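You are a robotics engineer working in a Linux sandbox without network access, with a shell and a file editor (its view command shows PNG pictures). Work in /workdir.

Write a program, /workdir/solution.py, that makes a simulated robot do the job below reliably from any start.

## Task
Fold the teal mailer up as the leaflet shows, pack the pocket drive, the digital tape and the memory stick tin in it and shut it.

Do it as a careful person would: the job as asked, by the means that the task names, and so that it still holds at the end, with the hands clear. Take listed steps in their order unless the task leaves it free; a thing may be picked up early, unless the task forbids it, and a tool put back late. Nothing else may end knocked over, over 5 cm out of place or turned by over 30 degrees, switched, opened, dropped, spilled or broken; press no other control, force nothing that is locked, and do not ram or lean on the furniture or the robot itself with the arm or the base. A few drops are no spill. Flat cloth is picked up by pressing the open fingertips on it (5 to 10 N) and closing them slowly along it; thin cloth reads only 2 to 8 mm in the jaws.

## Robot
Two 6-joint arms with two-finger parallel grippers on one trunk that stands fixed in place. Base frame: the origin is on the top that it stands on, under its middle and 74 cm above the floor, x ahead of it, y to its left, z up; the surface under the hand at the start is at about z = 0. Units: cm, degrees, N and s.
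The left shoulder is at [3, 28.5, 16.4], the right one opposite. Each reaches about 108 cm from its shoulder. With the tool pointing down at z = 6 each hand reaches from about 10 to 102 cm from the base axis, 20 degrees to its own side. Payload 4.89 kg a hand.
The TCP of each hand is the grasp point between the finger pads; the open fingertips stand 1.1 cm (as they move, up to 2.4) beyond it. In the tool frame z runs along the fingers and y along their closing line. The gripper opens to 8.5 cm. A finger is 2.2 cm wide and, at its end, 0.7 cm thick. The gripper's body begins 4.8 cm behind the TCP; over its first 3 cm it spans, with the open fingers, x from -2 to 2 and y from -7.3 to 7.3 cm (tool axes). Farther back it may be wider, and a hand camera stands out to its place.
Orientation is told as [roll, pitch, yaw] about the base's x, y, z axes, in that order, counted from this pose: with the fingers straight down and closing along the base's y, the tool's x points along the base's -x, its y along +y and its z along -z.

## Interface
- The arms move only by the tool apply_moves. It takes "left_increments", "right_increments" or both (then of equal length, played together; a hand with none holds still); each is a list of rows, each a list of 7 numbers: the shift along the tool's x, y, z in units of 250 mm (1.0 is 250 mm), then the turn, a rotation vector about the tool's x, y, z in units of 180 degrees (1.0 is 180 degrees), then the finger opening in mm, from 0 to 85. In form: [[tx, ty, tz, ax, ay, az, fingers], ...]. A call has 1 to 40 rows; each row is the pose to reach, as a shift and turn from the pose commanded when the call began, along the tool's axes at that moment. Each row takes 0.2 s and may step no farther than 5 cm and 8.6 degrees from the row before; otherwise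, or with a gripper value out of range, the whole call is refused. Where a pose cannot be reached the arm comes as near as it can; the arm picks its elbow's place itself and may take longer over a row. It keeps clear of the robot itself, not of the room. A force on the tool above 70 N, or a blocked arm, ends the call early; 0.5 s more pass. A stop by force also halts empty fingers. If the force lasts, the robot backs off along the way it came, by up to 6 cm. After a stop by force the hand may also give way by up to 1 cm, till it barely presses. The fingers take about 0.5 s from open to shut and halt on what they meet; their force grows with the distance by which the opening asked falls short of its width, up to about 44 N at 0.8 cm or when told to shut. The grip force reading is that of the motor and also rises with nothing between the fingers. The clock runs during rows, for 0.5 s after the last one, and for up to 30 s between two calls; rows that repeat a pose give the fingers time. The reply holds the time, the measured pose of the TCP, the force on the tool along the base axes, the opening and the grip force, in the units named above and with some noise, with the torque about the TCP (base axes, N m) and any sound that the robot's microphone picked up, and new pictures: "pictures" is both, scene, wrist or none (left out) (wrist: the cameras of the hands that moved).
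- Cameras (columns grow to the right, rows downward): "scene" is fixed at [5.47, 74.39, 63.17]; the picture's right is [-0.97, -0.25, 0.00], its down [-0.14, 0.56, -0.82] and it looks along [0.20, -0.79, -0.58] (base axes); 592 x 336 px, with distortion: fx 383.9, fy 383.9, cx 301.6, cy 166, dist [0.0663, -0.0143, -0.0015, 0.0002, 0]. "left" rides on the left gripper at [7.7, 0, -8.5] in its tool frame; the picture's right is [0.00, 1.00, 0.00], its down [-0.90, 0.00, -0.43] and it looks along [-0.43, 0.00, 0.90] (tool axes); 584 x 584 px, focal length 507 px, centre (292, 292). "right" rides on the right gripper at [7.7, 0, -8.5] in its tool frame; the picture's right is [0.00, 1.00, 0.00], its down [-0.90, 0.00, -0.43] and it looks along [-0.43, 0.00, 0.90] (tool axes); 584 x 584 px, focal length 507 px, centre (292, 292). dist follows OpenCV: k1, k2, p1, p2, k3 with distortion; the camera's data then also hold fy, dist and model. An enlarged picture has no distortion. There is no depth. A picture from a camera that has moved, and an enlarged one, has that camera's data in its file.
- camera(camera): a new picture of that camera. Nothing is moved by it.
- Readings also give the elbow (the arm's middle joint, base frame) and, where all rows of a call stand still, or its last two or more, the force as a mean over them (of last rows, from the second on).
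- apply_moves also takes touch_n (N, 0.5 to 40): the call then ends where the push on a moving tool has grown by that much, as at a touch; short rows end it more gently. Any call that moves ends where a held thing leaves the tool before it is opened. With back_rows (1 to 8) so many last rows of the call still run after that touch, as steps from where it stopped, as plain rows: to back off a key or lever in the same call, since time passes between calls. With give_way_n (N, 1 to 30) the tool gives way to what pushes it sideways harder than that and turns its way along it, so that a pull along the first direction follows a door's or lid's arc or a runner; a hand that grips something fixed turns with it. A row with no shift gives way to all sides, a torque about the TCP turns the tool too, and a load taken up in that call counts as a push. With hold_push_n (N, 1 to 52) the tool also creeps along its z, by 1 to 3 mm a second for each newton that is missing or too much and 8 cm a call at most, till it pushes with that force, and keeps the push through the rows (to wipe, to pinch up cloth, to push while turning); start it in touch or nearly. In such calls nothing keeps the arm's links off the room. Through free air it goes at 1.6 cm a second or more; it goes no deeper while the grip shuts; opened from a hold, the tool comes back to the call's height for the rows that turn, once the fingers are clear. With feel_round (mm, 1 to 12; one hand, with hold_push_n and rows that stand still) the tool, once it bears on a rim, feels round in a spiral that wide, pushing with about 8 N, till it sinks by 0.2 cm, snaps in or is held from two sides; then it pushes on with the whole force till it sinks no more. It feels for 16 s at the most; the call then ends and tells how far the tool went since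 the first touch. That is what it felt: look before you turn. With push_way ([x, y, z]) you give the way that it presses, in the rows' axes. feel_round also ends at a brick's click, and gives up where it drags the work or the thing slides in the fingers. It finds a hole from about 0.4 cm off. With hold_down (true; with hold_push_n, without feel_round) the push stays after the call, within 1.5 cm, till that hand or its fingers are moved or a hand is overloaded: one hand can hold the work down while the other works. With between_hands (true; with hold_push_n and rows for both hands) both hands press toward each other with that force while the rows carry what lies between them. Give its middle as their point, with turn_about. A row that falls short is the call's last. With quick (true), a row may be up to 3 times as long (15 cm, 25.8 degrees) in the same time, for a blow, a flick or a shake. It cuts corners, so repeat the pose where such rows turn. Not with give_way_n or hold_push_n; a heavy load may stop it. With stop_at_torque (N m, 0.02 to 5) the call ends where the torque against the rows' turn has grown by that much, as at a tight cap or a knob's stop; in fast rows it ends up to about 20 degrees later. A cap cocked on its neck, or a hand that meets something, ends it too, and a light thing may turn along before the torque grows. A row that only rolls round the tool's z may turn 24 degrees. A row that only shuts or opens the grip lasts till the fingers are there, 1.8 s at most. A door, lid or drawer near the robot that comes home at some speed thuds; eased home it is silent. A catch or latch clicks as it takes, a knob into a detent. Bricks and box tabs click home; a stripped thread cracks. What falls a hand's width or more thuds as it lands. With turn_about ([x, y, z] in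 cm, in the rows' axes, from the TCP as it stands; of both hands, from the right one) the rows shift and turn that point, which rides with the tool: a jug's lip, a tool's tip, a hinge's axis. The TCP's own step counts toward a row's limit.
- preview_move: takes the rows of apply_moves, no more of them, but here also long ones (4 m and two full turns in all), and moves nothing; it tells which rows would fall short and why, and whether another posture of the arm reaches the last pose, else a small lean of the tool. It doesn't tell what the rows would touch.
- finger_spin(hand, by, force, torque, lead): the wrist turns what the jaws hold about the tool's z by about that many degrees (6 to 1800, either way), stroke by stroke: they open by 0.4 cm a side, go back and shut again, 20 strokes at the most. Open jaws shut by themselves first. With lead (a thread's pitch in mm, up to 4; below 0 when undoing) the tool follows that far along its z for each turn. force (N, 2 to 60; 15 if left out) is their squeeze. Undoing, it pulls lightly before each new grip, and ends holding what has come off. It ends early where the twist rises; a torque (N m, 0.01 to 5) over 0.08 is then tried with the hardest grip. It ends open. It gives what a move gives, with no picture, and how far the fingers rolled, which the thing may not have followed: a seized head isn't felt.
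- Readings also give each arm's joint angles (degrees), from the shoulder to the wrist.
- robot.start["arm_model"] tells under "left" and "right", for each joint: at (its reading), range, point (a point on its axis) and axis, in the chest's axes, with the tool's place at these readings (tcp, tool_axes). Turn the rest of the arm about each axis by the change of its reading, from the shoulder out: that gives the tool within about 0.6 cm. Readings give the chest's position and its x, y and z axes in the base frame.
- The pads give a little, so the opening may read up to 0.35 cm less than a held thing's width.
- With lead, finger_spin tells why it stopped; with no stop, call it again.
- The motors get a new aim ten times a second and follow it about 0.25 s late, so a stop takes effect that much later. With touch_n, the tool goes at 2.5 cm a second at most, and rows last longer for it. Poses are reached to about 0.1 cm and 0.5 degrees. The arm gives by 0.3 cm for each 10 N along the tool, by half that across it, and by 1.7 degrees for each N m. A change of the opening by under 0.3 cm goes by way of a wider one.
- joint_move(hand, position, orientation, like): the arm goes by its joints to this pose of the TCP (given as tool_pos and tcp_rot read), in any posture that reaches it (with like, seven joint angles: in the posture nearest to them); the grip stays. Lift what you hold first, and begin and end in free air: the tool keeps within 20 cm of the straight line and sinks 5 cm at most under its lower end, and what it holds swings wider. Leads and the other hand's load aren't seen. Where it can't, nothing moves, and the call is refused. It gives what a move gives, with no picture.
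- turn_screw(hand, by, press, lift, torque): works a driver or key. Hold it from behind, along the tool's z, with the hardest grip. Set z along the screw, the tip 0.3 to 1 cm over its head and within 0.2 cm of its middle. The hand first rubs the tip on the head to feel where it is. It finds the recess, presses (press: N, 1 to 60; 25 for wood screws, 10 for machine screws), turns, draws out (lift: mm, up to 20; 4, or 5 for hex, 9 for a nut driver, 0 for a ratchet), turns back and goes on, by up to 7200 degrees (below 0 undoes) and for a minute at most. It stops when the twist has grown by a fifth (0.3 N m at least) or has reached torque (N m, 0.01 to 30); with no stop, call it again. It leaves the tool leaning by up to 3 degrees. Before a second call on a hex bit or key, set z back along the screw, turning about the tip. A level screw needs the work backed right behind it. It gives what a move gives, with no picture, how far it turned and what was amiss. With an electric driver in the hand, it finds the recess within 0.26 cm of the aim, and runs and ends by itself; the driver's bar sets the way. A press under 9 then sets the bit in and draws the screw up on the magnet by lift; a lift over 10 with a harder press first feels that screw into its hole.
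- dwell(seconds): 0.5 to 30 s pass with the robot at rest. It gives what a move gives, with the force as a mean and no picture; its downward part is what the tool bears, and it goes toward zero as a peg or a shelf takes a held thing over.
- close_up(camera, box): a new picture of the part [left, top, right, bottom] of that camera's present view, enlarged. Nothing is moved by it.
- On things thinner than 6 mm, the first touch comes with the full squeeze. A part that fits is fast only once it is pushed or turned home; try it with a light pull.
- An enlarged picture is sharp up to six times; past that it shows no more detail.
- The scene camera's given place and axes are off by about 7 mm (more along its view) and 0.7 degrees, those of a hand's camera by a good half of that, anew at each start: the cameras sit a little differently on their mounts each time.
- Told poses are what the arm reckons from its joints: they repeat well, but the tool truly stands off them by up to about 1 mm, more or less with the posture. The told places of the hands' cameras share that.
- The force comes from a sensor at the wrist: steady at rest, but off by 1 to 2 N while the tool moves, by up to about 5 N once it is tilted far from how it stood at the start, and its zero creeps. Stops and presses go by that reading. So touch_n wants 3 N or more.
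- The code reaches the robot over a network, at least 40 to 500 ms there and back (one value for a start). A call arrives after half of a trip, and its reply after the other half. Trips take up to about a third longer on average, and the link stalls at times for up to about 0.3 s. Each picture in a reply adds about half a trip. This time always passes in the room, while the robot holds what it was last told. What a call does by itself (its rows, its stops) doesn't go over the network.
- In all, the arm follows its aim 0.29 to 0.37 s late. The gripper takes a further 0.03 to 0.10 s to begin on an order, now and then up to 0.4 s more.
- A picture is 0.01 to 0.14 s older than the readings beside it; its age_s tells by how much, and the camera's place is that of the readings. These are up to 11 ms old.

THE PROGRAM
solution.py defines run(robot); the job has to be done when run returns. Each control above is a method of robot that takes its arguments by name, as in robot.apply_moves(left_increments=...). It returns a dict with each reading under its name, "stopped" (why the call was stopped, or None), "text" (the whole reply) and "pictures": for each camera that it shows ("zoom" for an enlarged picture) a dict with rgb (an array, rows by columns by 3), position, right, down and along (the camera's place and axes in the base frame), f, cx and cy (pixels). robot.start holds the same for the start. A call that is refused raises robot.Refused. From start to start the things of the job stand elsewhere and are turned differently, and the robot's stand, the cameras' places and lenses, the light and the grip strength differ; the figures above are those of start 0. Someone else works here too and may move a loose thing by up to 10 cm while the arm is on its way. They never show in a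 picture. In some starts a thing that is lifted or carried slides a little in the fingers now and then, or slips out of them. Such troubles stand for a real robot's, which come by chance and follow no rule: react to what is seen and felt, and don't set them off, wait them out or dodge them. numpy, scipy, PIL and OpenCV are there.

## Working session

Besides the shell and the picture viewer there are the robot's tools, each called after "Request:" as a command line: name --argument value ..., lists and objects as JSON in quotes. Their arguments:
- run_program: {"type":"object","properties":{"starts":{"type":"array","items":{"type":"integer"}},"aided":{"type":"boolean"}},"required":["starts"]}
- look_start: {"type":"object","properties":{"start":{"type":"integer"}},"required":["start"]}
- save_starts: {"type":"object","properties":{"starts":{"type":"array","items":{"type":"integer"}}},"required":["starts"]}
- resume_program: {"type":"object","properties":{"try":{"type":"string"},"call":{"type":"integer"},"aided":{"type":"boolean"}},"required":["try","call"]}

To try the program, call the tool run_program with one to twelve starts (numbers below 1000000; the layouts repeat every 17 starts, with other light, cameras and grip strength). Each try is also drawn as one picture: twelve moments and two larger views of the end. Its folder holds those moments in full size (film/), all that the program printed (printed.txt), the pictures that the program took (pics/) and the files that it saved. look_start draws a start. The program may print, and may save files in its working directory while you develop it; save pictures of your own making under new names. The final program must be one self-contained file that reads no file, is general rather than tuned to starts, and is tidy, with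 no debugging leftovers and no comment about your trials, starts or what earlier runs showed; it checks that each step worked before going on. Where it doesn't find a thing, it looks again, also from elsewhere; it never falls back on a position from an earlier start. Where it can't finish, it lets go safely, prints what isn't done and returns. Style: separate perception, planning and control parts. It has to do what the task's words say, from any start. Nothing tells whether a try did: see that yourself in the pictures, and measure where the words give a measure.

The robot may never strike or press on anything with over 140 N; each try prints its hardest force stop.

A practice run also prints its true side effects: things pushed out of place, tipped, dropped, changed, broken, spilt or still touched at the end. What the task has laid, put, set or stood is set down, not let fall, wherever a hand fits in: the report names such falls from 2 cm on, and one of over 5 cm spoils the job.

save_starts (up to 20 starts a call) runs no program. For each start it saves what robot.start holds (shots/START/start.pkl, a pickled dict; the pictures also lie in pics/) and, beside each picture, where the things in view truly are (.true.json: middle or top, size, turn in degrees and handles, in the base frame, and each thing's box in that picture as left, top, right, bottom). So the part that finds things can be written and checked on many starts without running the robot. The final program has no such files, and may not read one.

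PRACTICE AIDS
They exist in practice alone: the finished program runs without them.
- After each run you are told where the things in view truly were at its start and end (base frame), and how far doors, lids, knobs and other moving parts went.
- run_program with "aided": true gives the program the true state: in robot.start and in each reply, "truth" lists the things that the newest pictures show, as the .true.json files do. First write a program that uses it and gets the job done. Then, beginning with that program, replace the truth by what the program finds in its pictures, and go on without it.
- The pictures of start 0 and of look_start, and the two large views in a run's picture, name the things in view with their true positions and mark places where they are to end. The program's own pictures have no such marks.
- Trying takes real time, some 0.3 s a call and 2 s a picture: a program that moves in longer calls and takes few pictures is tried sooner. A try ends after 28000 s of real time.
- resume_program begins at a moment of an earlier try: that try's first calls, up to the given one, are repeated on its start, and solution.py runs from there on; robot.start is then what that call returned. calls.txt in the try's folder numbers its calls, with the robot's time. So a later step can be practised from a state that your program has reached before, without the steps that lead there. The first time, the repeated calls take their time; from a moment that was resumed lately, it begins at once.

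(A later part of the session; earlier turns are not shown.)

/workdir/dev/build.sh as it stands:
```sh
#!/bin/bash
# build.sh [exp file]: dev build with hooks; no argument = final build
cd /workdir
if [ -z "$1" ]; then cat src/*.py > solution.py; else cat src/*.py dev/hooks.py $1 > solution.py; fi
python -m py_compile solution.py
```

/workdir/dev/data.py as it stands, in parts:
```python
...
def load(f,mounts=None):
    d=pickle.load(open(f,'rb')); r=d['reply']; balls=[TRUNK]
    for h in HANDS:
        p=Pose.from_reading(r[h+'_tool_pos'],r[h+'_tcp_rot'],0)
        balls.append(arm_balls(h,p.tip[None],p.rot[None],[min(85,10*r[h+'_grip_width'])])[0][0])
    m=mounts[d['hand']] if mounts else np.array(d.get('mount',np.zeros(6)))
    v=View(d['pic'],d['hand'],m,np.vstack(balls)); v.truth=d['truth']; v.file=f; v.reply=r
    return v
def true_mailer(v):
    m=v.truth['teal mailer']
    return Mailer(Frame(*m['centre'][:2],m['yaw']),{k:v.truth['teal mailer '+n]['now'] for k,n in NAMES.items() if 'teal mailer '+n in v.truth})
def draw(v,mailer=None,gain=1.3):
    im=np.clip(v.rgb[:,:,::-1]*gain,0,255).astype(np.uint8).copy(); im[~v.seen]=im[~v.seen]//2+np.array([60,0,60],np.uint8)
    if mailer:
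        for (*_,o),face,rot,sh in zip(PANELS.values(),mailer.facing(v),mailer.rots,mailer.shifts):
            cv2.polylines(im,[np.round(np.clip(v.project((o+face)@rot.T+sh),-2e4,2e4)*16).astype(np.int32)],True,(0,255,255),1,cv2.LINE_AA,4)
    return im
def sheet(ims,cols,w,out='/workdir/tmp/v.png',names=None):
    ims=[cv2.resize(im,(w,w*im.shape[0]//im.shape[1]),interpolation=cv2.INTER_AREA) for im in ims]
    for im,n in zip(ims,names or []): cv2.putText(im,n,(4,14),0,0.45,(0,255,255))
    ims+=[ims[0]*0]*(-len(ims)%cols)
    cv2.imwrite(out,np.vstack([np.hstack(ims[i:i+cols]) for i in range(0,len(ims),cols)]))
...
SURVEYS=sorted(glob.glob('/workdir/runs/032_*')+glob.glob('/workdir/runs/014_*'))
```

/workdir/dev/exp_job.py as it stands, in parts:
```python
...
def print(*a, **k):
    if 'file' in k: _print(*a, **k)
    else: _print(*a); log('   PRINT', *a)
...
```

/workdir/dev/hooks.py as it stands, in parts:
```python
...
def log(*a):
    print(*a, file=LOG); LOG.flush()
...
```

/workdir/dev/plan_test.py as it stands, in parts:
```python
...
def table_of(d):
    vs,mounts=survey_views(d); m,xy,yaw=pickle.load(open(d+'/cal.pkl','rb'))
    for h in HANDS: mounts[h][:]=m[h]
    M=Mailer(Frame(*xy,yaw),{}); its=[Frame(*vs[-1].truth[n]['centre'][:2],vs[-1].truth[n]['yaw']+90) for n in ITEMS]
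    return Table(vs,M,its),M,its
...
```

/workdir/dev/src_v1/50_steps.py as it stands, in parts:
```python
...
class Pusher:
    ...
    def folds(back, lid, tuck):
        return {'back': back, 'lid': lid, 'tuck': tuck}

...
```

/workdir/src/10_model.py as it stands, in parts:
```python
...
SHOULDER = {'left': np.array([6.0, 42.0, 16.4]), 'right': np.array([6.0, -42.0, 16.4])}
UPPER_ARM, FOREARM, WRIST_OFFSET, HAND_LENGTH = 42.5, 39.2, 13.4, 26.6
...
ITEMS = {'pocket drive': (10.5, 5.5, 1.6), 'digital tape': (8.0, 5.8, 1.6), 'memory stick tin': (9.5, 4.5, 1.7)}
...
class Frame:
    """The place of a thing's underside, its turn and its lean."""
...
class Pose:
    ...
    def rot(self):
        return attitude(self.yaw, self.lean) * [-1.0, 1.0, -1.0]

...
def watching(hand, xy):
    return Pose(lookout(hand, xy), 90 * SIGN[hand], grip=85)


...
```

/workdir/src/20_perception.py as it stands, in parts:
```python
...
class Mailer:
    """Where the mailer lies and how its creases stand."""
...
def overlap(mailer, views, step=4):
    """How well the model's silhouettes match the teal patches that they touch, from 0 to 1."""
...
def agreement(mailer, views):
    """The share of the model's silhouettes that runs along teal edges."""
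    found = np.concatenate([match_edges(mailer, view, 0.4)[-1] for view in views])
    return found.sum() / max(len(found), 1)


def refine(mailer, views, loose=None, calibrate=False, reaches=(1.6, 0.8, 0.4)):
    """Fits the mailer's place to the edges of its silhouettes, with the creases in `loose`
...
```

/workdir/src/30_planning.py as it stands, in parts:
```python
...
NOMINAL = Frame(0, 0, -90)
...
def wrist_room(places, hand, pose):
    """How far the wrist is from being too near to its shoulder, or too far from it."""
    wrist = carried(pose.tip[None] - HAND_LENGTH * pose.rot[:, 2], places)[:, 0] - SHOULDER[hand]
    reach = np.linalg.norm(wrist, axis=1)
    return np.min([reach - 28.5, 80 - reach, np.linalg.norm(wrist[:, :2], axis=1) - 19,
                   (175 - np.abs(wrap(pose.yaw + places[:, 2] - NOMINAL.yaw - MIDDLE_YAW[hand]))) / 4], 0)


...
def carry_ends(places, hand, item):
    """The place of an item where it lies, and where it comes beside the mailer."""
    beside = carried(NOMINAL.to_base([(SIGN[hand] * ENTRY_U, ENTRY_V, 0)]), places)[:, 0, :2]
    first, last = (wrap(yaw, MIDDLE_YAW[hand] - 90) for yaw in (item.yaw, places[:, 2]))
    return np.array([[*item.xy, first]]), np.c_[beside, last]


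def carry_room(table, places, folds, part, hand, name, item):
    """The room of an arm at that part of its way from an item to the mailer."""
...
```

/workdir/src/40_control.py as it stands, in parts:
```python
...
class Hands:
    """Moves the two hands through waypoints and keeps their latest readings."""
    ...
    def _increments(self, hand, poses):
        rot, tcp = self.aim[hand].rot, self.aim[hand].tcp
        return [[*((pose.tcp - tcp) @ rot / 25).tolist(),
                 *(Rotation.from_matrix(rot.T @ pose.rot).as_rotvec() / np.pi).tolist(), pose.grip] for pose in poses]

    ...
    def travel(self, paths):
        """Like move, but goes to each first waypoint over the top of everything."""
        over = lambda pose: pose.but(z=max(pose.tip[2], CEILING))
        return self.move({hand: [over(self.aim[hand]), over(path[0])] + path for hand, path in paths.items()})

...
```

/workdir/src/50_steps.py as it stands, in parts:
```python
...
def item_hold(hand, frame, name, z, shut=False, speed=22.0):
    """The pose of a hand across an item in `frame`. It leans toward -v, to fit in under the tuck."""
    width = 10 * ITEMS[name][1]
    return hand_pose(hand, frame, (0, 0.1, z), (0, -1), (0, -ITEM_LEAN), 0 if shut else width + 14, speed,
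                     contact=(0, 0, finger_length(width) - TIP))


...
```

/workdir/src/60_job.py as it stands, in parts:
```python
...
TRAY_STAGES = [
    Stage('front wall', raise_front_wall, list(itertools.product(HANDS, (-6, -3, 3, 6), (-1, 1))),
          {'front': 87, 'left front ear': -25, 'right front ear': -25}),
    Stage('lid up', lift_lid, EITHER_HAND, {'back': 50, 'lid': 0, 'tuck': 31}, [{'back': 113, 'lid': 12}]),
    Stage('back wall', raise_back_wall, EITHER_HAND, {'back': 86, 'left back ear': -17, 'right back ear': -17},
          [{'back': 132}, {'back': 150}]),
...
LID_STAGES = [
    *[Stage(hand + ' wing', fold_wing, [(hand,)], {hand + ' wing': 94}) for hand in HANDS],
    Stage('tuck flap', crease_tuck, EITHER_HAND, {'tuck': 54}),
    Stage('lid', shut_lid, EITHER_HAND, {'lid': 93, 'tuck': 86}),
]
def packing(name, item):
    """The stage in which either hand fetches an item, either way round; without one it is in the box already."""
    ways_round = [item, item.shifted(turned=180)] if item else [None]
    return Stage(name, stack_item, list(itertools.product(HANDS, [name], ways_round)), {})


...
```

```bash
cd /workdir; cat src/60_job.py; cat dev/hooks.py; (time python dev/plan_test.py 0 8) 2>&1 | tail -40
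```

```text
# ======================================================================================
# The job
# ======================================================================================

Stage = collections.namedtuple('Stage', 'name step variants folds on_the_way', defaults=[()])
EITHER_HAND = [('left',), ('right',)]
ATTEMPTS, TASK_ATTEMPTS = 4, 7
GOOD_FIT = 0.58

TRAY_STAGES = [
    Stage('front wall', raise_front_wall, list(itertools.product(HANDS, (-6, -3, 3, 6), (-1, 1))),
          {'front': 87, 'left front ear': -25, 'right front ear': -25}),
    Stage('lid up', lift_lid, EITHER_HAND, {'back': 50, 'lid': 0, 'tuck': 31}, [{'back': 113, 'lid': 12}]),
    Stage('back wall', raise_back_wall, EITHER_HAND, {'back': 86, 'left back ear': -17, 'right back ear': -17},
          [{'back': 132}, {'back': 150}]),
    *[Stage(hand + ' ears', fold_ears, [(hand, hand == HANDS[-1])], {hand + ' front ear': 82, hand + ' back ear': 82})
      for hand in HANDS],
    *[Stage(hand + ' side wall', roll_side, [(hand, hold)], {hand + ' outer': 90, hand + ' top': 90, hand + ' inner': 90})
      for hand, hold in (('right', press_on_floor), ('left', hold_side))],
]
LID_STAGES = [
    *[Stage(hand + ' wing', fold_wing, [(hand,)], {hand + ' wing': 94}) for hand in HANDS],
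    Stage('tuck flap', crease_tuck, EITHER_HAND, {'tuck': 54}),
    Stage('lid', shut_lid, EITHER_HAND, {'lid': 93, 'tuck': 86}),
]


def packing(name, item):
    """The stage in which either hand fetches an item, either way round; without one it is in the box already."""
    ways_round = [item, item.shifted(turned=180)] if item else [None]
    return Stage(name, stack_item, list(itertools.product(HANDS, [name], ways_round)), {})


class Scout:
    """Takes the hands' cameras to where they see, and keeps what is known of the scene."""

    def __init__(self, hands):
        self.hands = hands
        self.mounts = {hand: np.zeros(6) for hand in HANDS}
        self.mailer = None           # with the folds of the stages that are done
        self.expected = {}           # the folds of the stage under way
        self.seen = None             # the mailer as the latest views show it
        self.table = None
        self.items, self.views = {}, []

    def view(self, hand):
        poses = {each: self.hands.at(each) for each in HANDS}
        arms = [arm_balls(each, pose.tip[None], pose.rot[None], [min(85, 10 * self.hands.width(each))])[0][0]
                for each, pose in poses.items()]
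        return View(self.hands.picture(hand), hand, self.mounts[hand], np.vstack([TRUNK, *arms]))

    def views_from(self, poses):
        self.hands.travel({hand: [pose] * 2 for hand, pose in poses.items()})
        self.hands.aim_where_they_are()
        return [self.view(hand) for hand in poses]

    def sweep(self):
        """Views of the whole table, with the hands mirrored."""
        return [view for x, y, z, yaw, lean in ((28, 17, 48, 0, 15), (24, 15, 40, 90, 0), (34, 13, 30, 155, 0))
                for view in self.views_from({hand: Pose((x, -s * y, z), s * yaw, (lean, 0), 85) for hand, s in SIGN.items()})]

    def survey(self):
        for _ in range(ATTEMPTS):
            views = self.sweep()
            mailer = search_mailer(views[:4], {})
            mailer = mailer and refine(mailer, views, calibrate=True)
            if mailer and agreement(mailer, views) > 0.8:
                break
        else:
            raise Failure('the flat mailer was not found')
        self.mailer = mailer
        self.items = {name: find_item(views[:2], name, TRAY_FLOOR, (35, 0), 42) for name in ITEMS}
        self.table = Table(views, mailer, [item for item in self.items.values() if item])

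    def look(self):
        """Finds the mailer anew, wherever it has got to, and however far the expected folds have come."""
        for _ in range(ATTEMPTS):
            before = self.mailer.frame
            self.views = self.views_from({hand: watching(hand, before.xy) for hand in HANDS})
            self.seen = track_mailer(self.views, self.mailer, self.expected)
            found = agreement(self.seen, self.views) > GOOD_FIT
            now = self.seen if found else track_mailer(self.sweep()[:4], self.mailer, self.expected)
            self.mailer = self.mailer.moved(now.frame)
            if found and np.linalg.norm(now.frame.xy - before.xy) < 8:
                return
        raise Failure('the mailer was lost from sight')

    def side_view(self):
        """A view from low down, in which a lid that is ajar shows."""
        frame = self.mailer.frame
        places = np.array([[*frame.xy, frame.yaw]])
        hand = max(HANDS, key=lambda hand: hand_room(self.table, places, hand, peering(hand, NOMINAL)))
        return self.views_from({hand: peering(hand, frame)})

    def check_folds(self):
        """Makes sure that the expected folds have been made, and from then on counts them as done."""
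        self.look()
        for name, fold in self.expected.items():
            if fold > 45:
                now = flap_fold(self.seen, self.views, name) if name.endswith(('ear', 'wing')) else self.seen.folds[name]
                self.hands.expect(-12 < now - fold < 25, f'the crease "{name}" stands at {now:.0f} degrees, not {fold}')
        self.mailer, self.expected = Mailer(self.mailer.frame, {**self.mailer.folds, **self.expected}), {}

    def locate(self, name):
        """Looks for an item in the box, and then all over the table."""
        item = find_item(self.views, name, stack_level(name), self.mailer.frame.xy, 7)
        self.items[name] = item or find_item(self.sweep()[:4], name, TRAY_FLOOR, (35, 0), 42)
        self.hands.expect(self.items[name], 'it is nowhere to be seen')
        if not item:
            self.look()
        return self.items[name]

    def confirm(self, hand):
        """Makes sure, with the other hand's camera, that the mailer is still where `hand` is making for."""
        if self.hands.aim[OTHER[hand]].tip[2] < 25:
            return
        view = self.view(OTHER[hand])
        now = refine(self.seen, [view])
        near = np.linalg.norm(now.frame.xy - self.seen.frame.xy) < 0.7 and abs(now.frame.yaw - self.seen.frame.yaw) < 2.5
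        self.hands.expect(near and agreement(now, [view]) > GOOD_FIT, 'the mailer has moved')


class Job:
    """Takes the stages in order, and checks each one before going on."""

    def __init__(self, robot):
        self.hands = Hands(robot)
        self.scout = Scout(self.hands)
        self.hands.confirm = self.scout.confirm

    def make_room(self, stage, later=()):
        """Slides the mailer to where the stage can be done, and returns how it is to be done there."""
        scout = self.scout
        for needed in (ENOUGH_ROOM, *[LEAST_ROOM] * ATTEMPTS):
            rooms = room_in_place(scout.table, scout.mailer, stage)
            if rooms.max() > needed:
                return stage.variants[rooms.argmax()]
            hand, route = plan_move(scout.table, scout.mailer, stage, later)
            if hand:
                slide_by_handle(self.hands, hand, scout.mailer.frame, route)
                scout.mailer = scout.mailer.moved(route[-1])
                scout.look()
            else:
                self.drag(route, stage)
        raise Failure('the mailer could not be brought to a free spot')

    def drag(self, route, stage):
        scout = self.scout
        for _ in range(7):
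            drag_blank(self.hands, scout.mailer.frame, next_stop(scout.mailer.frame, route))
            scout.look()
            if room_in_place(scout.table, scout.mailer, stage).max() > ENOUGH_ROOM:
                return

    def fold(self, stage, later):
        variant = self.make_room(stage, later)
        self.scout.expected = stage.folds
        stage.step(self.hands, self.scout.seen, *variant)
        self.scout.check_folds()
        self.hands.clicks = 0

    def hover_over(self, hand, name, item):
        """Brings a hand close over an item, and returns the item's frame as it is seen from there."""
        for go in (self.hands.travel, *[self.hands.move] * ATTEMPTS):
            go({hand: [item_hold(hand, item, name, 6.5)] * 2})
            before, item = item, measure_item(self.scout.view(hand), name, item)
            self.hands.expect(item, 'it is not where it was seen')
            if np.linalg.norm(item.origin - before.origin) < 1.2:
                return item
        raise Failure('it does not stay in one place')

    def reach_for(self, name, item):
        """Takes a hand to an item. Returns that hand, the item's frame and its route to the middle of the box."""
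        scout = self.scout
        if lies_in_box(scout.mailer.frame, item):
            stage, frame = packing(name, None), scout.mailer.frame
            hand, item = HANDS[room_in_place(scout.table, scout.mailer, stage).argmax()], item.same_way_round(frame)
            self.hands.travel({hand: way_out_of_box(hand, frame, name)[::-1]})
            return hand, item, [Frame(*item.xy, item.yaw), frame]
        later = [packing(each, scout.items[each]) for each in list(ITEMS)[list(ITEMS).index(name) + 1:] if scout.items[each]]
        hand, _, item = self.make_room(packing(name, item), later + LID_STAGES)
        item = self.hover_over(hand, name, item)
        return hand, item, carry_route(scout.mailer.frame, item, hand)

    def fetch(self, name, item):
        hands = self.hands
        hand, item, route = self.reach_for(name, item)
        try:
            grip_item(hands, hand, item, name)
            carry(hands, hand, name, [(route[0], CARRY_HEIGHT)], 8)
            hands.confirm(hand)
            carry(hands, hand, name, [(place, CARRY_HEIGHT) for place in route], 18)
            hands.confirm(hand)
            stack_item(hands, self.scout.mailer, hand, name, item)
        finally:
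            if holds_item(hands, hand, name):
                put_back(hands, hand, name, route, item.z)

    def pack(self, name):
        scout = self.scout
        for _ in range(ATTEMPTS):
            item = scout.items[name] or scout.locate(name)
            if lies_in_box(scout.mailer.frame, item) and not needs_reseating(scout.mailer.frame, item, name):
                return
            scout.items[name] = None
            self.fetch(name, item)
            scout.look()
        raise Failure('it does not stay in the box')

    def begin(self):
        self.scout.survey()
        self.scout.look()

    def tasks(self):
        stages = TRAY_STAGES + LID_STAGES
        folding = [('fold the ' + stage.name, self.fold, stage, stages[number + 1:]) for number, stage in enumerate(stages)]
        packing = [('pack the ' + name, self.pack, name) for name in ITEMS]
        return [('find the mailer', self.begin)] + folding[:len(TRAY_STAGES)] + packing + folding[len(TRAY_STAGES):]

    def succeeds(self, words, action, *arguments):
        """Tries a task a few times. After a mishap the hands let go, and the next try begins with a new look."""
        for attempt in range(TASK_ATTEMPTS):
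            try:
                if attempt and self.scout.table:
                    self.scout.look()
                action(*arguments)
                return True
            except Failure as trouble:
                print(f'Trying to {words}: {trouble}.')
                with contextlib.suppress(Failure):
                    withdraw(self.hands, self.scout.mailer.frame if self.scout.mailer else BASE)
        return False

    def run(self):
        tasks = self.tasks()
        while tasks and self.succeeds(*tasks[0]):
            tasks.pop(0)
        print('Not done: ' + ', '.join(task[0] for task in tasks) + '.' if tasks else 'The mailer is packed and shut.')


def run(robot):
    Job(robot).run()
# ---------------- dev hooks ----------------
import json as _json, sys as _sys, pickle as _pickle
np.set_printoptions(suppress=True, linewidth=200)
LOG = open('log.txt', 'w')
def log(*a):
    print(*a, file=LOG); LOG.flush()
SH = {'front wall':'F','back wall':'B','lid':'L','tuck flap':'T','left front ear':'lfe','right front ear':'rfe','left back ear':'lbe','right back ear':'rbe','left outer wall':'lo','left wall top':'lt','left inner wall':'li','right outer wall':'ro','right wall top':'rt','right inner wall':'ri','left lid wing':'lw','right lid wing':'rw'}
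TRUTH = {}
SHOWN = {}
def note_truth(r):
    for t in r.get('truth') or []: TRUTH[t['name']] = t
    s = []
    names = [t['name'] for t in r.get('truth') or []]
    if 'teal mailer' in names:
        m = TRUTH['teal mailer']; v = (tuple(m['centre']), m['yaw'], m['tilt'])
        if SHOWN.get('M') != v: s.append(f"M{m['centre']} y{m['yaw']:.0f} t{m['tilt']}"); SHOWN['M'] = v
    for k, v in SH.items():
        if 'teal mailer ' + k in names:
            a = TRUTH['teal mailer ' + k]['now']
            if abs(a - SHOWN.get(v, 0)) >= 1.5: s.append(f"{v}={a:.0f}"); SHOWN[v] = a
    for k in ('pocket drive', 'digital tape', 'memory stick tin'):
        if k in names:
            m = TRUTH[k]; v = (tuple(m['centre']), m['yaw'], m['tilt'])
            if SHOWN.get(k) != v: s.append(f"{k.split()[-1]}{m['centre']} y{m['yaw']:.0f} t{m['tilt']}"); SHOWN[k] = v
    return ' '.join(s)
def true_frame():
    m = TRUTH['teal mailer']
    return Frame(m['centre'][0], m['centre'][1], m['yaw'])
class Spy:
    """Wraps the robot: logs each call; with PEEK adds a scene picture (for the truth)."""
    def __init__(s, robot, peek):
        s._r = robot; s.start = robot.start; s.Refused = robot.Refused; s.peek = peek; s.n = 0
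        log('start', note_truth(robot.start))
    def __getattr__(s, name):
        f = getattr(s._r, name)
        def call(**kw):
            if name == 'apply_moves' and s.peek and 'pictures' not in kw: kw['pictures'] = s.peek
            r = f(**kw); s.n += 1
            fr = _sys._getframe(1); where = []
            while fr and len(where) < 2:
                if fr.f_code.co_name not in ('move', '_play', 'call', '<dictcomp>', '<listcomp>', 'go'): where.append(fr.f_code.co_name)
                fr = fr.f_back
            tru = note_truth(r)
            txt = f"{s.n} {'<'.join(where)} {r.get('t')}"
            if name in ('apply_moves', 'dwell'):
                F = true_frame() if 'teal mailer' in TRUTH else FRAME[0]
                for h in HANDS:
                    if h + '_increments' in kw or np.linalg.norm(r[h + '_contact_force']) > 2:
                        p = Pose.from_reading(r[h + '_tool_pos'], r[h + '_tcp_rot'], 0)
                        txt += f" {h[0].upper() if h + '_increments' in kw else h[0]}"
                        if h + '_increments' in kw: txt += "(%.1f %.1f %.2f) g%.2f " % (*F.from_base(p.tip), r[h + '_grip_width'])
                        txt += "f(%.0f %.0f %.0f)" % tuple(np.array(r[h + '_contact_force']) @ F.rot + 0.0)
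                extra = [l for l in r['text'].split('\n') if not l.startswith(('t:', 'left_', 'right_', 'chest', 'left joints', 'right joints', 'pictures', 'truth')) and 'mean' not in l]
                txt += ' ' + ' '.join(e[:110] for e in extra)
            log(txt.replace('-0 ', '0 ').replace('-0)', '0)'), '|', tru)
            if name == 'camera' and kw['camera'] != 'scene':
                _pickle.dump({'pic': r['pictures'][kw['camera']], 'hand': kw['camera'], 'truth': dict(TRUTH), 'tag': TAG[0], 'mount': MOUNTS[0][kw['camera']].copy(), 'reply': {k: v for k, v in LAST[0].items() if k not in ('pictures', 'truth')}}, open(f'view{s.n:03d}.pkl', 'wb'))
            if name in ('apply_moves', 'dwell'): LAST[0] = r
            return r
        return call
TAG = ['']; MOUNTS = [{h: np.zeros(6) for h in HANDS}]; FRAME = [BASE]; LAST = [{}]
def zoom(robot, P, half=50):
    pic = SCENE[0] = SCENE[0] or robot.camera(camera='scene')['pictures']['scene']
    d = np.array(P) - np.array(pic['position']); z = d @ np.array(pic['along'])
    x = pic['cx'] + pic['f'] * (d @ np.array(pic['right'])) / z; y = pic['cy'] + pic['f'] * (d @ np.array(pic['down'])) / z
    return robot.close_up(camera='scene', box=[max(0, int(x - half * 1.4)), max(0, int(y - half)), min(592, int(x + half * 1.4)), min(336, int(y + half))])
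SCENE = [None]

def begin(robot, peek='scene'):
    robot = Spy(robot, peek); H = Hands(robot); LAST[0] = robot.start
    SCENE[0] = robot.camera(camera='scene')['pictures']['scene']
    for h in HANDS:
        if robot.start[h + '_grip_force'] > 10 or H.width(h) < 0.15: H.aim[h].grip = 0
        if np.linalg.norm(H.force(h)) > 2.5: H.reply = dict(H.reply, stopped=None); H._note_aim(h, H.aim[h], True)
    return robot, H, true_frame()
/032_start0 [22.08 10.39] 161
   lid up ['left'] room 0.5 by left to [22.   1.5] -84 card 0.6 hand -0.5 3s
   left ears ['left', False] room 2.3 by left to [37.   7.5] -96 card 2.3 hand 2.6 6s
   left side wall ['left'] room 2.7 by left to [32.5 -3. ] -96 card 2.3 hand 12.6 5s
   pocket drive ['right', 'pocket drive'] room 2.1 by left to [35.5 12. ] -84 card 2.7 hand 9.1 36s
   digital tape ['right', 'digital tape'] room 3.7 0s
   memory stick tin ['right', 'memory stick tin'] room 3.7 0s
/032_start8 [ 15.91 -12.81] -79
   front wall ['right', -6, -1] room 1.1 by None to [ 17.5 -16.5] -78 card 1.1 6s
   lid up ['left'] room 0.5 by left to [ 22. -12.] -54 card 0.5 hand 1.3 1s
   back wall ['right'] room 1.9 by left to [ 28.  -10.5] -108 card 1.7 hand 2.7 2s
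   right ears ['right', True] room 1.2 by left to [38.5 -1.5] -96 card 2.0 hand 9.7 2s
   left side wall ['left'] room 1.5 by left to [ 37.  -10.5] -84 card 2.2 hand 12.1 3s
Traceback (most recent call last):
  File "/workdir/dev/plan_test.py", line 27, in <module>
    for j,p in enumerate(ps): M=stage(tb,M,p,ps[j+1:]+LID_STAGES)
                                ~~~~~^^^^^^^^^^^^^^^^^^^^^^^^^^^^
  File "/workdir/dev/plan_test.py", line 19, in stage
    if route or os.environ.get('V'): print('  ',st.name,txt,f'{time.time()-t:.0f}s')
       ^^^^^
UnboundLocalError: cannot access local variable 'route' where it is not associated with a value

real	1m16.494s
user	1m1.947s
sys	0m14.559s
```

```bash
cd /workdir; cat dev/plan_test.py; cat dev/data.py | head -60
```

```text
import sys; sys.path.insert(0,'dev')
from data import *
import os
def table_of(d):
    vs,mounts=survey_views(d); m,xy,yaw=pickle.load(open(d+'/cal.pkl','rb'))
    for h in HANDS: mounts[h][:]=m[h]
    M=Mailer(Frame(*xy,yaw),{}); its=[Frame(*vs[-1].truth[n]['centre'][:2],vs[-1].truth[n]['yaw']+90) for n in ITEMS]
    return Table(vs,M,its),M,its
def stage(tb,M,st,later):
    t=time.time(); after={**M.folds,**st.folds}
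    try:
        hand,route=(None,None) if room_in_place(tb,M,st).max()>ENOUGH_ROOM else plan_move(tb,M,st,later)
        F=route[-1] if route else M.frame; var=st.variants[room_in_place(tb,M.moved(F),st).argmax()]
        r=room_in_place(tb,M.moved(F),st).max()
        txt=f"{[v for v in var if isinstance(v,(str,int))]} room {r:.1f}"
        if route:
            P=np.array([[*f.xy,f.yaw] for f in route]); txt+=f" by {hand} to {F.xy} {wrap(F.yaw):.0f} card {card_room(tb,P,[M.folds]).min():.1f}"+(f" hand {hand_room(tb,P,hand,handle(hand,NOMINAL)).min():.1f}" if hand else '')
    except Failure as e: txt=str(e); F=M.frame
    if route or os.environ.get('V'): print('  ',st.name,txt,f'{time.time()-t:.0f}s')
    return Mailer(F,after)
if __name__=='__main__':
  for d in [d for d in SURVEYS if not sys.argv[1:] or d.split('start')[-1] in sys.argv[1:]]:
    tb,M,its=table_of(d); print(d[-11:],M.frame.xy,round(M.frame.yaw)); ALL=TRAY_STAGES+LID_STAGES
    for k,st in enumerate(ALL):
        if st is LID_STAGES[0]:
            ps=[packing(n,it) for n,it in zip(ITEMS,its)]; os.environ['V']='1'
            for j,p in enumerate(ps): M=stage(tb,M,p,ps[j+1:]+LID_STAGES)
            os.environ['V']=''
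        M=stage(tb,M,st,ALL[k+1:])
"""Offline access to saved views."""
import glob,pickle,time,sys,numpy as np,cv2
G={}
for f in sorted(glob.glob('/workdir/src/*.py')): exec(compile(open(f).read(),f,'exec'),G)
globals().update({k:v for k,v in G.items() if not k.startswith('__')})
np.set_printoptions(suppress=True,precision=2,linewidth=200)
NAMES={'front':'front wall','back':'back wall','lid':'lid','tuck':'tuck flap'}
for s in ('left','right'):
    NAMES.update({f'{s} front ear':f'{s} front ear',f'{s} back ear':f'{s} back ear',f'{s} wing':f'{s} lid wing',f'{s} outer':f'{s} outer wall',f'{s} top':f'{s} wall top',f'{s} inner':f'{s} inner wall'})
def load(f,mounts=None):
    d=pickle.load(open(f,'rb')); r=d['reply']; balls=[TRUNK]
    for h in HANDS:
        p=Pose.from_reading(r[h+'_tool_pos'],r[h+'_tcp_rot'],0)
        balls.append(arm_balls(h,p.tip[None],p.rot[None],[min(85,10*r[h+'_grip_width'])])[0][0])
    m=mounts[d['hand']] if mounts else np.array(d.get('mount',np.zeros(6)))
    v=View(d['pic'],d['hand'],m,np.vstack(balls)); v.truth=d['truth']; v.file=f; v.reply=r
    return v
def true_mailer(v):
    m=v.truth['teal mailer']
    return Mailer(Frame(*m['centre'][:2],m['yaw']),{k:v.truth['teal mailer '+n]['now'] for k,n in NAMES.items() if 'teal mailer '+n in v.truth})
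def draw(v,mailer=None,gain=1.3):
    im=np.clip(v.rgb[:,:,::-1]*gain,0,255).astype(np.uint8).copy(); im[~v.seen]=im[~v.seen]//2+np.array([60,0,60],np.uint8)
    if mailer:
        for (*_,o),face,rot,sh in zip(PANELS.values(),mailer.facing(v),mailer.rots,mailer.shifts):
            cv2.polylines(im,[np.round(np.clip(v.project((o+face)@rot.T+sh),-2e4,2e4)*16).astype(np.int32)],True,(0,255,255),1,cv2.LINE_AA,4)
    return im
def sheet(ims,cols,w,out='/workdir/tmp/v.png',names=None):
    ims=[cv2.resize(im,(w,w*im.shape[0]//im.shape[1]),interpolation=cv2.INTER_AREA) for im in ims]
    for im,n in zip(ims,names or []): cv2.putText(im,n,(4,14),0,0.45,(0,255,255))
    ims+=[ims[0]*0]*(-len(ims)%cols)
    cv2.imwrite(out,np.vstack([np.hstack(ims[i:i+cols]) for i in range(0,len(ims),cols)]))
def survey_views(d):
    mounts={h:np.zeros(6) for h in HANDS}
    return [load(f,mounts) for f in sorted(glob.glob(d+'/view*.pkl'))[:6]],mounts
SURVEYS=sorted(glob.glob('/workdir/runs/032_*')+glob.glob('/workdir/runs/014_*'))
```

```bash
cd /workdir; sed -i 's/    t=time.time(); after=/    route=None; t=time.time(); after=/' dev/plan_test.py; cat > dev/pk.py <<'EOF'
import sys; sys.path.insert(0,'dev')
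from plan_test import *
for d in [d for d in SURVEYS if d.split('start')[-1] in sys.argv[1:]]:
    tb,M,its=table_of(d); folds={}
    for st in TRAY_STAGES: folds.update(st.folds)
    P=np.array([[37,-10.5,-84.],[32,0,-90],[40,-15,-90]])
    print(d[-11:])
    for n,it in zip(ITEMS,its):
        for hand,_,item in packing(n,it).variants:
            if hand=='left': print(n,hand,item.xy,round(item.yaw),np.array([carry_room(tb,P,folds,part,hand,n,item) for part in np.linspace(0,1,9)]).T[0], wrist_room(carry_ends(P,hand,item)[0],hand,item_hold(hand,NOMINAL,n,1)))
EOF
python dev/pk.py 8 3 5 10 14 7
```

```text
/014_start7
pocket drive left [ 7.8 25.3] 6 [2.5  5.53 6.49 6.05 6.1  6.66 7.72 8.91 5.98] [1.5]
pocket drive left [ 7.8 25.3] 186 [-18.51 -11.95  -9.03  -6.56  -4.07  -0.98   2.64   6.72   5.98] [-19.51]
digital tape left [16.4 26.2] 6 [3.69 7.84 8.12 8.12 8.12 8.13 8.38 8.53 5.98] [2.69]
digital tape left [16.4 26.2] 186 [-15.02  -8.39  -7.22  -5.63  -3.35  -0.43   3.03   6.93   5.98] [-16.02]
memory stick tin left [24.7 27. ] 6 [6.74 7.12 8.02 8.02 8.02 8.07 8.35 7.7  5.98] [6.17]
memory stick tin left [24.7 27. ] 186 [-8.18 -4.24 -4.26 -3.51 -1.9   0.52  3.62  7.24  5.98] [-9.18]
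032_start10
pocket drive left [ 8.8 25.8] -1 [2.04 6.45 6.93 6.52 6.56 7.07 8.04 8.47 5.98] [1.04]
pocket drive left [ 8.8 25.8] 179 [-18.29 -12.01  -9.39  -6.86  -4.44  -1.35   2.35   6.56   5.98] [-19.29]
digital tape left [17.4 25.7] -1 [4.03 7.93 8.12 8.12 8.12 8.12 8.17 8.39 5.98] [3.03]
digital tape left [17.4 25.7] 179 [-12.98  -7.13  -6.53  -5.25  -3.21  -0.44   2.96   6.87   5.98] [-13.98]
memory stick tin left [25.8 25.6] -1 [6.27 7.   8.02 8.02 8.02 8.03 8.23 7.49 5.98] [7.11]
memory stick tin left [25.8 25.6] 179 [-5.6  -2.52 -2.94 -2.58 -1.33  0.83  3.76  7.28  5.98] [-6.6]
032_start14
pocket drive left [ 9.9 25.3] -3 [2.57 6.82 6.95 6.62 6.71 7.23 8.11 8.21 5.98] [1.57]
pocket drive left [ 9.9 25.3] 177 [-17.47 -11.01  -8.7   -6.59  -4.23  -1.2    2.45   6.61   5.98] [-18.47]
digital tape left [18.5 24.9] -3 [4.98 8.12 8.12 8.12 8.12 8.12 8.12 8.22 5.98] [3.98]
digital tape left [18.5 24.9] 177 [-11.51  -6.24  -5.81  -4.69  -2.8   -0.16   3.14   6.96   5.98] [-12.51]
memory stick tin left [26.9 24.5] -3 [6.92 7.84 8.02 8.02 8.02 8.02 8.03 7.3  5.98] [8.35]
memory stick tin left [26.9 24.5] 177 [-3.97 -1.6  -1.96 -1.81 -0.75  1.22  4.    7.3   5.98] [-4.97]
/032_start3
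pocket drive left [ 8.1 26.2] 1 [1.63 6.18 7.   6.5  6.5  6.98 7.96 8.72 5.98] [0.63]
pocket drive left [ 8.1 26.2] 181 [-18.77 -12.66  -9.82  -7.03  -4.56  -1.43   2.3    6.54   5.98] [-19.77]
digital tape left [16.7 26.3] 1 [3.39 7.48 8.12 8.12 8.12 8.12 8.22 8.5  5.98] [2.39]
digital tape left [16.7 26.3] 181 [-14.04  -7.73  -7.02  -5.62  -3.48  -0.62   2.86   6.83   5.98] [-15.04]
memory stick tin left [25.1 26.4] 1 [6.07 6.5  8.   8.02 8.02 8.03 8.35 7.61 5.98] [6.32]
memory stick tin left [25.1 26.4] 181 [-6.77 -3.34 -3.62 -3.11 -1.71  0.57  3.61  7.22  5.98] [-7.77]
/032_start5
pocket drive left [ 8.1 27.9] 2 [0.01 4.95 6.46 7.32 7.1  7.39 8.2  9.54 5.98] [-0.99]
pocket drive left [ 8.1 27.9] 182 [-19.37 -14.06 -11.01  -7.58  -5.08  -1.85   2.     6.38   5.98] [-20.37]
digital tape left [16.7 28.2] 2 [1.76 6.2  7.48 8.12 8.12 8.23 8.74 8.62 5.98] [0.76]
digital tape left [16.7 28.2] 182 [-14.58  -8.52  -7.6   -6.23  -4.04  -1.08   2.53   6.65   5.98] [-15.58]
memory stick tin left [25.1 28.5] 2 [5.12 5.95 6.74 8.02 8.02 8.23 8.66 7.75 5.98] [4.78]
memory stick tin left [25.1 28.5] 182 [-7.2  -3.81 -4.18 -3.72 -2.29  0.07  3.24  7.03  5.98] [-8.2]
/032_start8
pocket drive left [ 8.3 27.4] -11 [0.17 4.68 5.9  6.94 7.22 7.55 8.09 8.11 5.98] [-0.83]
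pocket drive left [ 8.3 27.4] 169 [-18.12 -12.49 -10.42  -7.61  -5.32  -2.21   1.66   6.17   5.98] [-19.12]
digital tape left [16.8 25.8] -11 [2.87 6.82 7.81 8.12 8.12 8.12 8.12 8.13 5.98] [1.87]
digital tape left [16.8 25.8] 169 [-11.72  -6.52  -6.27  -5.33  -3.54  -0.88   2.57   6.64   5.98] [-12.72]
memory stick tin left [25.  24.2] -11 [7.58 8.02 8.02 8.02 8.02 8.02 8.02 7.48 5.98] [6.58]
memory stick tin left [25.  24.2] 169 [-4.03 -2.1  -2.17 -2.15 -1.18  0.78  3.63  7.19  5.98] [-5.03]
```

```bash
cd /workdir; cat > dev/exp_reach.py <<'EOF'
def run(robot):
    H = Hands(robot); name = 'pocket drive'
    H.travel({'left': [item_hold('left', Frame(8, 23, 0), name, 8)], 'right': [watching('right', np.array([35., 0]))]})
    for x, yaw, lean in ((8, 0, 28), (8, -12, 28), (8, 12, 28), (6, 0, 28), (8, 0, 33)):
        globals()['ITEM_LEAN'] = lean
        ys = np.arange(24, 33, 0.5)
        poses = [item_hold('left', Frame(x, y, yaw), name, 0.5) for y in ys]
        r = robot.preview_move(left_increments=H._increments('left', poses))
        log(x, yaw, lean, [round(float(np.linalg.norm(p.tip - HAND_LENGTH * p.rot[:, 2] - SHOULDER['left'])), 1) for p in poses])
        log(r['text'][:1500])
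EOF
dev/build.sh dev/exp_reach.py
```

```text
(no output)
```

Request:
run_program --starts '[5]' --aided true

```text
start 5: the program ran to its end; ended at 5 s after 6 calls; force stops 0; side effects: none; picture: runs/039_start5/film.png
truly, at the start (base frame, cm): teal mailer middle [17.7, -5.7, 0.2], turned -60.0 degrees; pocket drive middle [8.1, 27.9, 1.3], turned -88.0 degrees; teal mailer inside top [18.1, -5.4, 0.3], turned -60.0 degrees; digital tape middle [16.7, 28.2, 1.3], turned -88.0 degrees; memory stick tin middle [25.1, 28.5, 1.4], turned -88.0 degrees; orange t-shirt middle [48.0, 38.9, 4.0], its own corners (two of the hem, then the upper outer ends) [[47.6, 30.8, 0.7], [45.7, 38.4, 0.6], [57.8, 40.5, 0.6], [40.7, 32.8, 0.8]], the middle of its top edge [53.3, 48.1, 0.7], 17% lying open; shirt basket middle [49.0, 38.0, 3.0], turned -90.0 degrees; teal mailer lid middle [34.3, 4.1, 0.2], turned to -0.0 degrees (shut 90.0, open 0.0); teal mailer tuck flap middle [42.2, 8.7, 0.2], turned to -0.0 degrees (shut 90.0, open 0.0); teal mailer right lid wing middle [40.1, -5.7, 0.2], turned to 0.0 degrees (shut 90.0, open 0.0); teal mailer back wall middle [26.1, -0.7, 0.2], turned to -0.0 degrees (shut 90.0, open 0.0); teal mailer left lid wing middle [28.6, 13.9, 0.2], turned to 0.0 degrees (shut 90.0, open 0.0); teal mailer right back ear middle [32.2, -11.4, 0.2], turned to 0.0 degrees (shut 90.0, open 0.0); leaflet middle [62.5, -10.9, 13.3], turned -91.0 degrees; teal mailer left back ear middle [19.8, 9.8, 0.2], turned to 0.0 degrees (shut 90.0, open 0.0); teal mailer right outer wall middle [24.5, -17.2, 0.2], turned to 0.0 degrees (shut 90.0, open 0.0)
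truly, at the end (base frame, cm): teal mailer middle [17.7, -5.7, 0.2], turned -60.0 degrees; pocket drive middle [8.1, 27.9, 1.3], turned -88.0 degrees; teal mailer inside top [18.1, -5.4, 0.3], turned -60.0 degrees; digital tape middle [16.7, 28.2, 1.3], turned -88.0 degrees; memory stick tin middle [25.1, 28.5, 1.4], turned -88.0 degrees; teal mailer left inner wall middle [7.1, 12.6, 0.2], turned to 0.0 degrees (shut 90.0, open 0.0); outgoing tray middle [16.7, 28.2, 0.5], turned -88.0 degrees; teal mailer left wall top middle [9.0, 9.3, 0.2], turned to 0.0 degrees (shut 90.0, open 0.0); teal mailer left outer wall middle [10.9, 5.9, 0.2], turned to 0.0 degrees (shut 90.0, open 0.0); teal mailer left back ear middle [19.8, 9.8, 0.2], turned to 0.0 degrees (shut 90.0, open 0.0); teal mailer left lid wing middle [28.6, 13.9, 0.2], turned to 0.0 degrees (shut 90.0, open 0.0); teal mailer left front ear middle [3.3, 0.1, 0.2], turned to -0.0 degrees (shut 90.0, open 0.0); teal mailer back wall middle [26.1, -0.7, 0.2], turned to -0.0 degrees (shut 90.0, open 0.0); teal mailer lid middle [34.3, 4.1, 0.2], turned to -0.0 degrees (shut 90.0, open 0.0); teal mailer front wall middle [9.4, -10.5, 0.2], turned to 0.0 degrees (shut 90.0, open 0.0); teal mailer tuck flap middle [42.2, 8.7, 0.2], turned to -0.0 degrees (shut 90.0, open 0.0)
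truly, parts that move: teal mailer lid turns from 90 (shut) to 0 (open) degrees: -0 at the start, -0 to -0 on the way, -0 at the end; teal mailer tuck flap turns from 90 (shut) to 0 (open) degrees: -0 at the start, -0 to -0 on the way, -0 at the end; teal mailer right lid wing turns from 90 (shut) to 0 (open) degrees: 0 at the start, 0 to 0 on the way, 0 at the end; teal mailer back wall turns from 90 (shut) to 0 (open) degrees: -0 at the start, -0 to -0 on the way, -0 at the end; teal mailer left lid wing turns from 90 (shut) to 0 (open) degrees: 0 at the start, 0 to 0 on the way, 0 at the end; teal mailer right back ear turns from 90 (shut) to 0 (open) degrees: 0 at the start, 0 to 0 on the way, 0 at the end; teal mailer left back ear turns from 90 (shut) to 0 (open) degrees: 0 at the start, 0 to 0 on the way, 0 at the end; teal mailer right outer wall turns from 90 (shut) to 0 (open) degrees: 0 at the start, 0 to 0 on the way, 0 at the end
```

```bash
cd /workdir; cut -c1-900 runs/039_start5/log.txt
```

```text
8 0 28 [31.1, 30.6, 30.1, 29.7, 29.2, 28.7, 28.2, 27.7, 27.2, 26.8, 26.3, 25.8, 25.3, 24.8, 24.4, 23.9, 23.4, 23.0]
left hand would fall short: row 15, 16, 17, 18 (row 15: the arm would meet the robot's body; short by 0.6 cm and 0.0 degrees; no clear posture reaches the last pose from here; it does with the tool turned by [21.0, -19.0, -10.0] degrees about the base axes)
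8 -12 28 [30.8, 30.3, 29.8, 29.3, 28.9, 28.4, 27.9, 27.4, 26.9, 26.4, 26.0, 25.5, 25.0, 24.5, 24.0, 23.6, 23.1, 22.6]
left hand would fall short: row 14, 15, 16, 17, 18 (row 14: the arm would meet the robot's body; short by 0.7 cm and 0.0 degrees; no clear posture reaches the last pose from here)
8 12 28 [31.1, 30.6, 30.2, 29.7, 29.2, 28.7, 28.2, 27.8, 27.3, 26.8, 26.3, 25.9, 25.4, 24.9, 24.5, 24.0, 23.5, 23.1]
left hand would fall short: row 16, 17, 18 (row 16: the arm would meet the robot's body; short by 0.7 cm and 0.0 degrees; no clear posture reaches the last pose from here; it does with the tool turned by [8.0, 11.0, 5.0] degrees about the base axes)
6 0 28 [31.0, 30.6, 30.1, 29.6, 29.1, 28.6, 28.1, 27.7, 27.2, 26.7, 26.2, 25.7, 25.2, 24.8, 24.3, 23.8, 23.3, 22.9]
left hand would fall short: row 15, 16, 17, 18 (row 15: the arm would meet the robot's body; short by 0.4 cm and 0.0 degrees; no clear posture reaches the last pose from here; it does with the tool turned by [11.0, -9.0, -5.0] degrees about the base axes)
8 0 33 [32.8, 32.3, 31.8, 31.3, 30.8, 30.3, 29.9, 29.4, 28.9, 28.4, 27.9, 27.4, 26.9, 26.4, 26.0, 25.5, 25.0, 24.5]
every row is in reach
```

```bash
cd /workdir; grep -n "SIDE\|LOOK" runs/038_start23/log.txt | tail -4; tail -12 runs/038_start23/log.txt | cut -c1-260; cat dev/ed.py; cat dev/sv.py; cat dev/brief.sh
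```

```text
445:   LOOK (35.9 12.1 -81) err (0.00 0.08) -0.6 ag 0.95 F=90 lfe=85 rfe=84 B=92 L=1 T=38 lbe=85 rbe=85 ro=89 rt=90 ri=90 lo=90 lt=91 li=90 lw=99 rw=99 0.5s
458:   LOOK (35.9 12.1 -81) err (-0.03 0.11) -0.8 ag 0.94 F=90 lfe=85 rfe=85 B=92 L=1 T=50 lbe=86 rbe=86 ro=90 rt=90 ri=90 lo=90 lt=91 li=90 lw=99 rw=95 0.6s
482:   LOOK (36.0 12.1 -81) err (-0.02 0.07) -0.1 ag 1.00 F=90 lfe=85 rfe=84 B=90 L=99 T=86 lbe=85 rbe=85 ro=89 rt=90 ri=90 lo=90 lt=91 li=90 lw=94 rw=94 0.4s
486:   SIDE 107.13716554225248 89.88000046957656
383 knead<shut_lid 1054.3 L(-0.1 -4.2 8.63) g6.28 f(-1 1 1) rf(0 -1 -3)  | M[35.9, 12.1, 0.2] y-81 t0 L=72 T=103 drive[35.9, 12.2, 1.1] y9 t0 tape[37.8, 12.4, 2.7] y9 t0 tin[37.0, 12.4, 4.4] y9 t0
384 shut_lid<fold 1056.6 L(-0.1 -4.8 7.28) g6.55 f(-1 0 2) rf(0 -1 -2)  | L=91 T=89 drive[35.8, 12.2, 1.1] y9 t0
385 wait<shut_lid 1061.2 rf(1 -1 -3)  | 
386 shut_lid<fold 1063.2 L(-0.1 -3.4 11.62) g6.55 f(-1 1 -1) R(12.9 10.5 4.59) g0.00 f(1 -1 -2)  | 
387 travel<views_from 1067.8 L(-15.7 2.4 41.93) g8.51 f(-1 1 0) R(23.8 -3.7 42.02) g8.51 f(0 0 0)  | 
388 picture<view None | 
389 picture<view None | 
   LOOK (36.0 12.1 -81) err (-0.02 0.07) -0.1 ag 1.00 F=90 lfe=85 rfe=84 B=90 L=99 T=86 lbe=85 rbe=85 ro=89 rt=90 ri=90 lo=90 lt=91 li=90 lw=94 rw=94 0.4s
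   PRINT The mailer is packed and shut.
390 travel<views_from 1072.8 R(19.0 -2.1 14.03) g8.51 f(-3 -1 -1)  | 
391 picture<view None | 
   SIDE 107.13716554225248 89.88000046957656
def sub(path, old, new, count=1):
    path='/workdir/'+path; s=open(path).read(); assert old in s, (path, old[:60]); open(path,'w').write(s.replace(old,new,count))
def cut(path, start, end, new):
    path='/workdir/'+path; s=open(path).read(); a=s.index(start); b=s.index(end,a+1) if end else len(s); open(path,'w').write(s[:a]+new+s[b:])
M,P,L,C,S,J=('src/%s.py'%n for n in ('10_model','20_perception','30_planning','40_control','50_steps','60_job'))
"""sv.py rundir n1 n2 ... : views with true model and teal mask"""
import sys; sys.path.insert(0,'dev')
from data import *
ims=[];names=[]
for a in sys.argv[1:]:
    if '_' in a: d=a; continue
    v=load(f'runs/{d}/view{int(a.rstrip("m")):03d}.pkl'); M=true_mailer(v); im=draw(v,M if a.endswith('m') else None)
    if a.endswith('m'):
        s=M.silhouette(v); im[s&~v.teal&v.seen]=(0,0,255); im[~s&v.teal]=(255,0,0)
    ims.append(im); names.append(f'{d} {a} {overlap(M,[v]):.2f}')
sheet(ims,min(3,len(ims)),int(__import__('os').environ.get('W',440)),names=names)
#!/bin/bash
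# brief.sh RUNNUMBER : key lines of each try
cd /workdir; for d in runs/$1_*; do echo "#### $d"; grep -E "${P:-^==|^   [A-Z]|Error|Failure}" $d/log.txt | cut -c1-${W:-170}; done
```

```bash
cd /workdir; cat > dev/lidt.py <<'EOF'
import sys; sys.path.insert(0,'dev')
from data import *
d='runs/'+sys.argv[1]
vs=[load(f'{d}/view{int(n):03d}.pkl') for n in sys.argv[2:]]
M=true_mailer(vs[-1]); print({k:round(v) for k,v in M.folds.items()})
nom={}
for st in TRAY_STAGES+LID_STAGES: nom.update(st.folds)
M2=refine(Mailer(M.frame,nom),vs,{k:10 for k in nom if k not in('lid','tuck')})
for f in range(99,59,-3):
    m=Mailer(M2.frame,{**M2.folds,'lid':f}); print(f,' '.join('%.3f'%overlap(m,[v],2) for v in vs), '%.2f'%agreement(m,vs[-1:]))
sheet([draw(v) for v in vs],3,520)
EOF
python dev/lidt.py 038_start23 388 389 391
```

```text
{'front': 89, 'back': 91, 'lid': 91, 'tuck': 88, 'left front ear': 90, 'left back ear': 90, 'left wing': 99, 'left outer': 90, 'left top': 88, 'left inner': 91, 'right front ear': 90, 'right back ear': 90, 'right wing': 101, 'right outer': 90, 'right top': 80, 'right inner': 99}
99 0.810 0.803 0.896 0.99
96 0.809 0.803 0.896 0.99
93 0.809 0.802 0.896 0.99
90 0.809 0.796 0.895 0.99
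87 0.807 0.781 0.893 0.98
84 0.807 0.768 0.880 0.95
81 0.796 0.756 0.868 0.88
78 0.778 0.742 0.856 0.84
75 0.760 0.728 0.845 0.80
72 0.743 0.715 0.841 0.79
69 0.729 0.703 0.833 0.60
66 0.713 0.693 0.821 0.70
63 0.699 0.683 0.808 0.69
60 0.687 0.676 0.800 0.68
```

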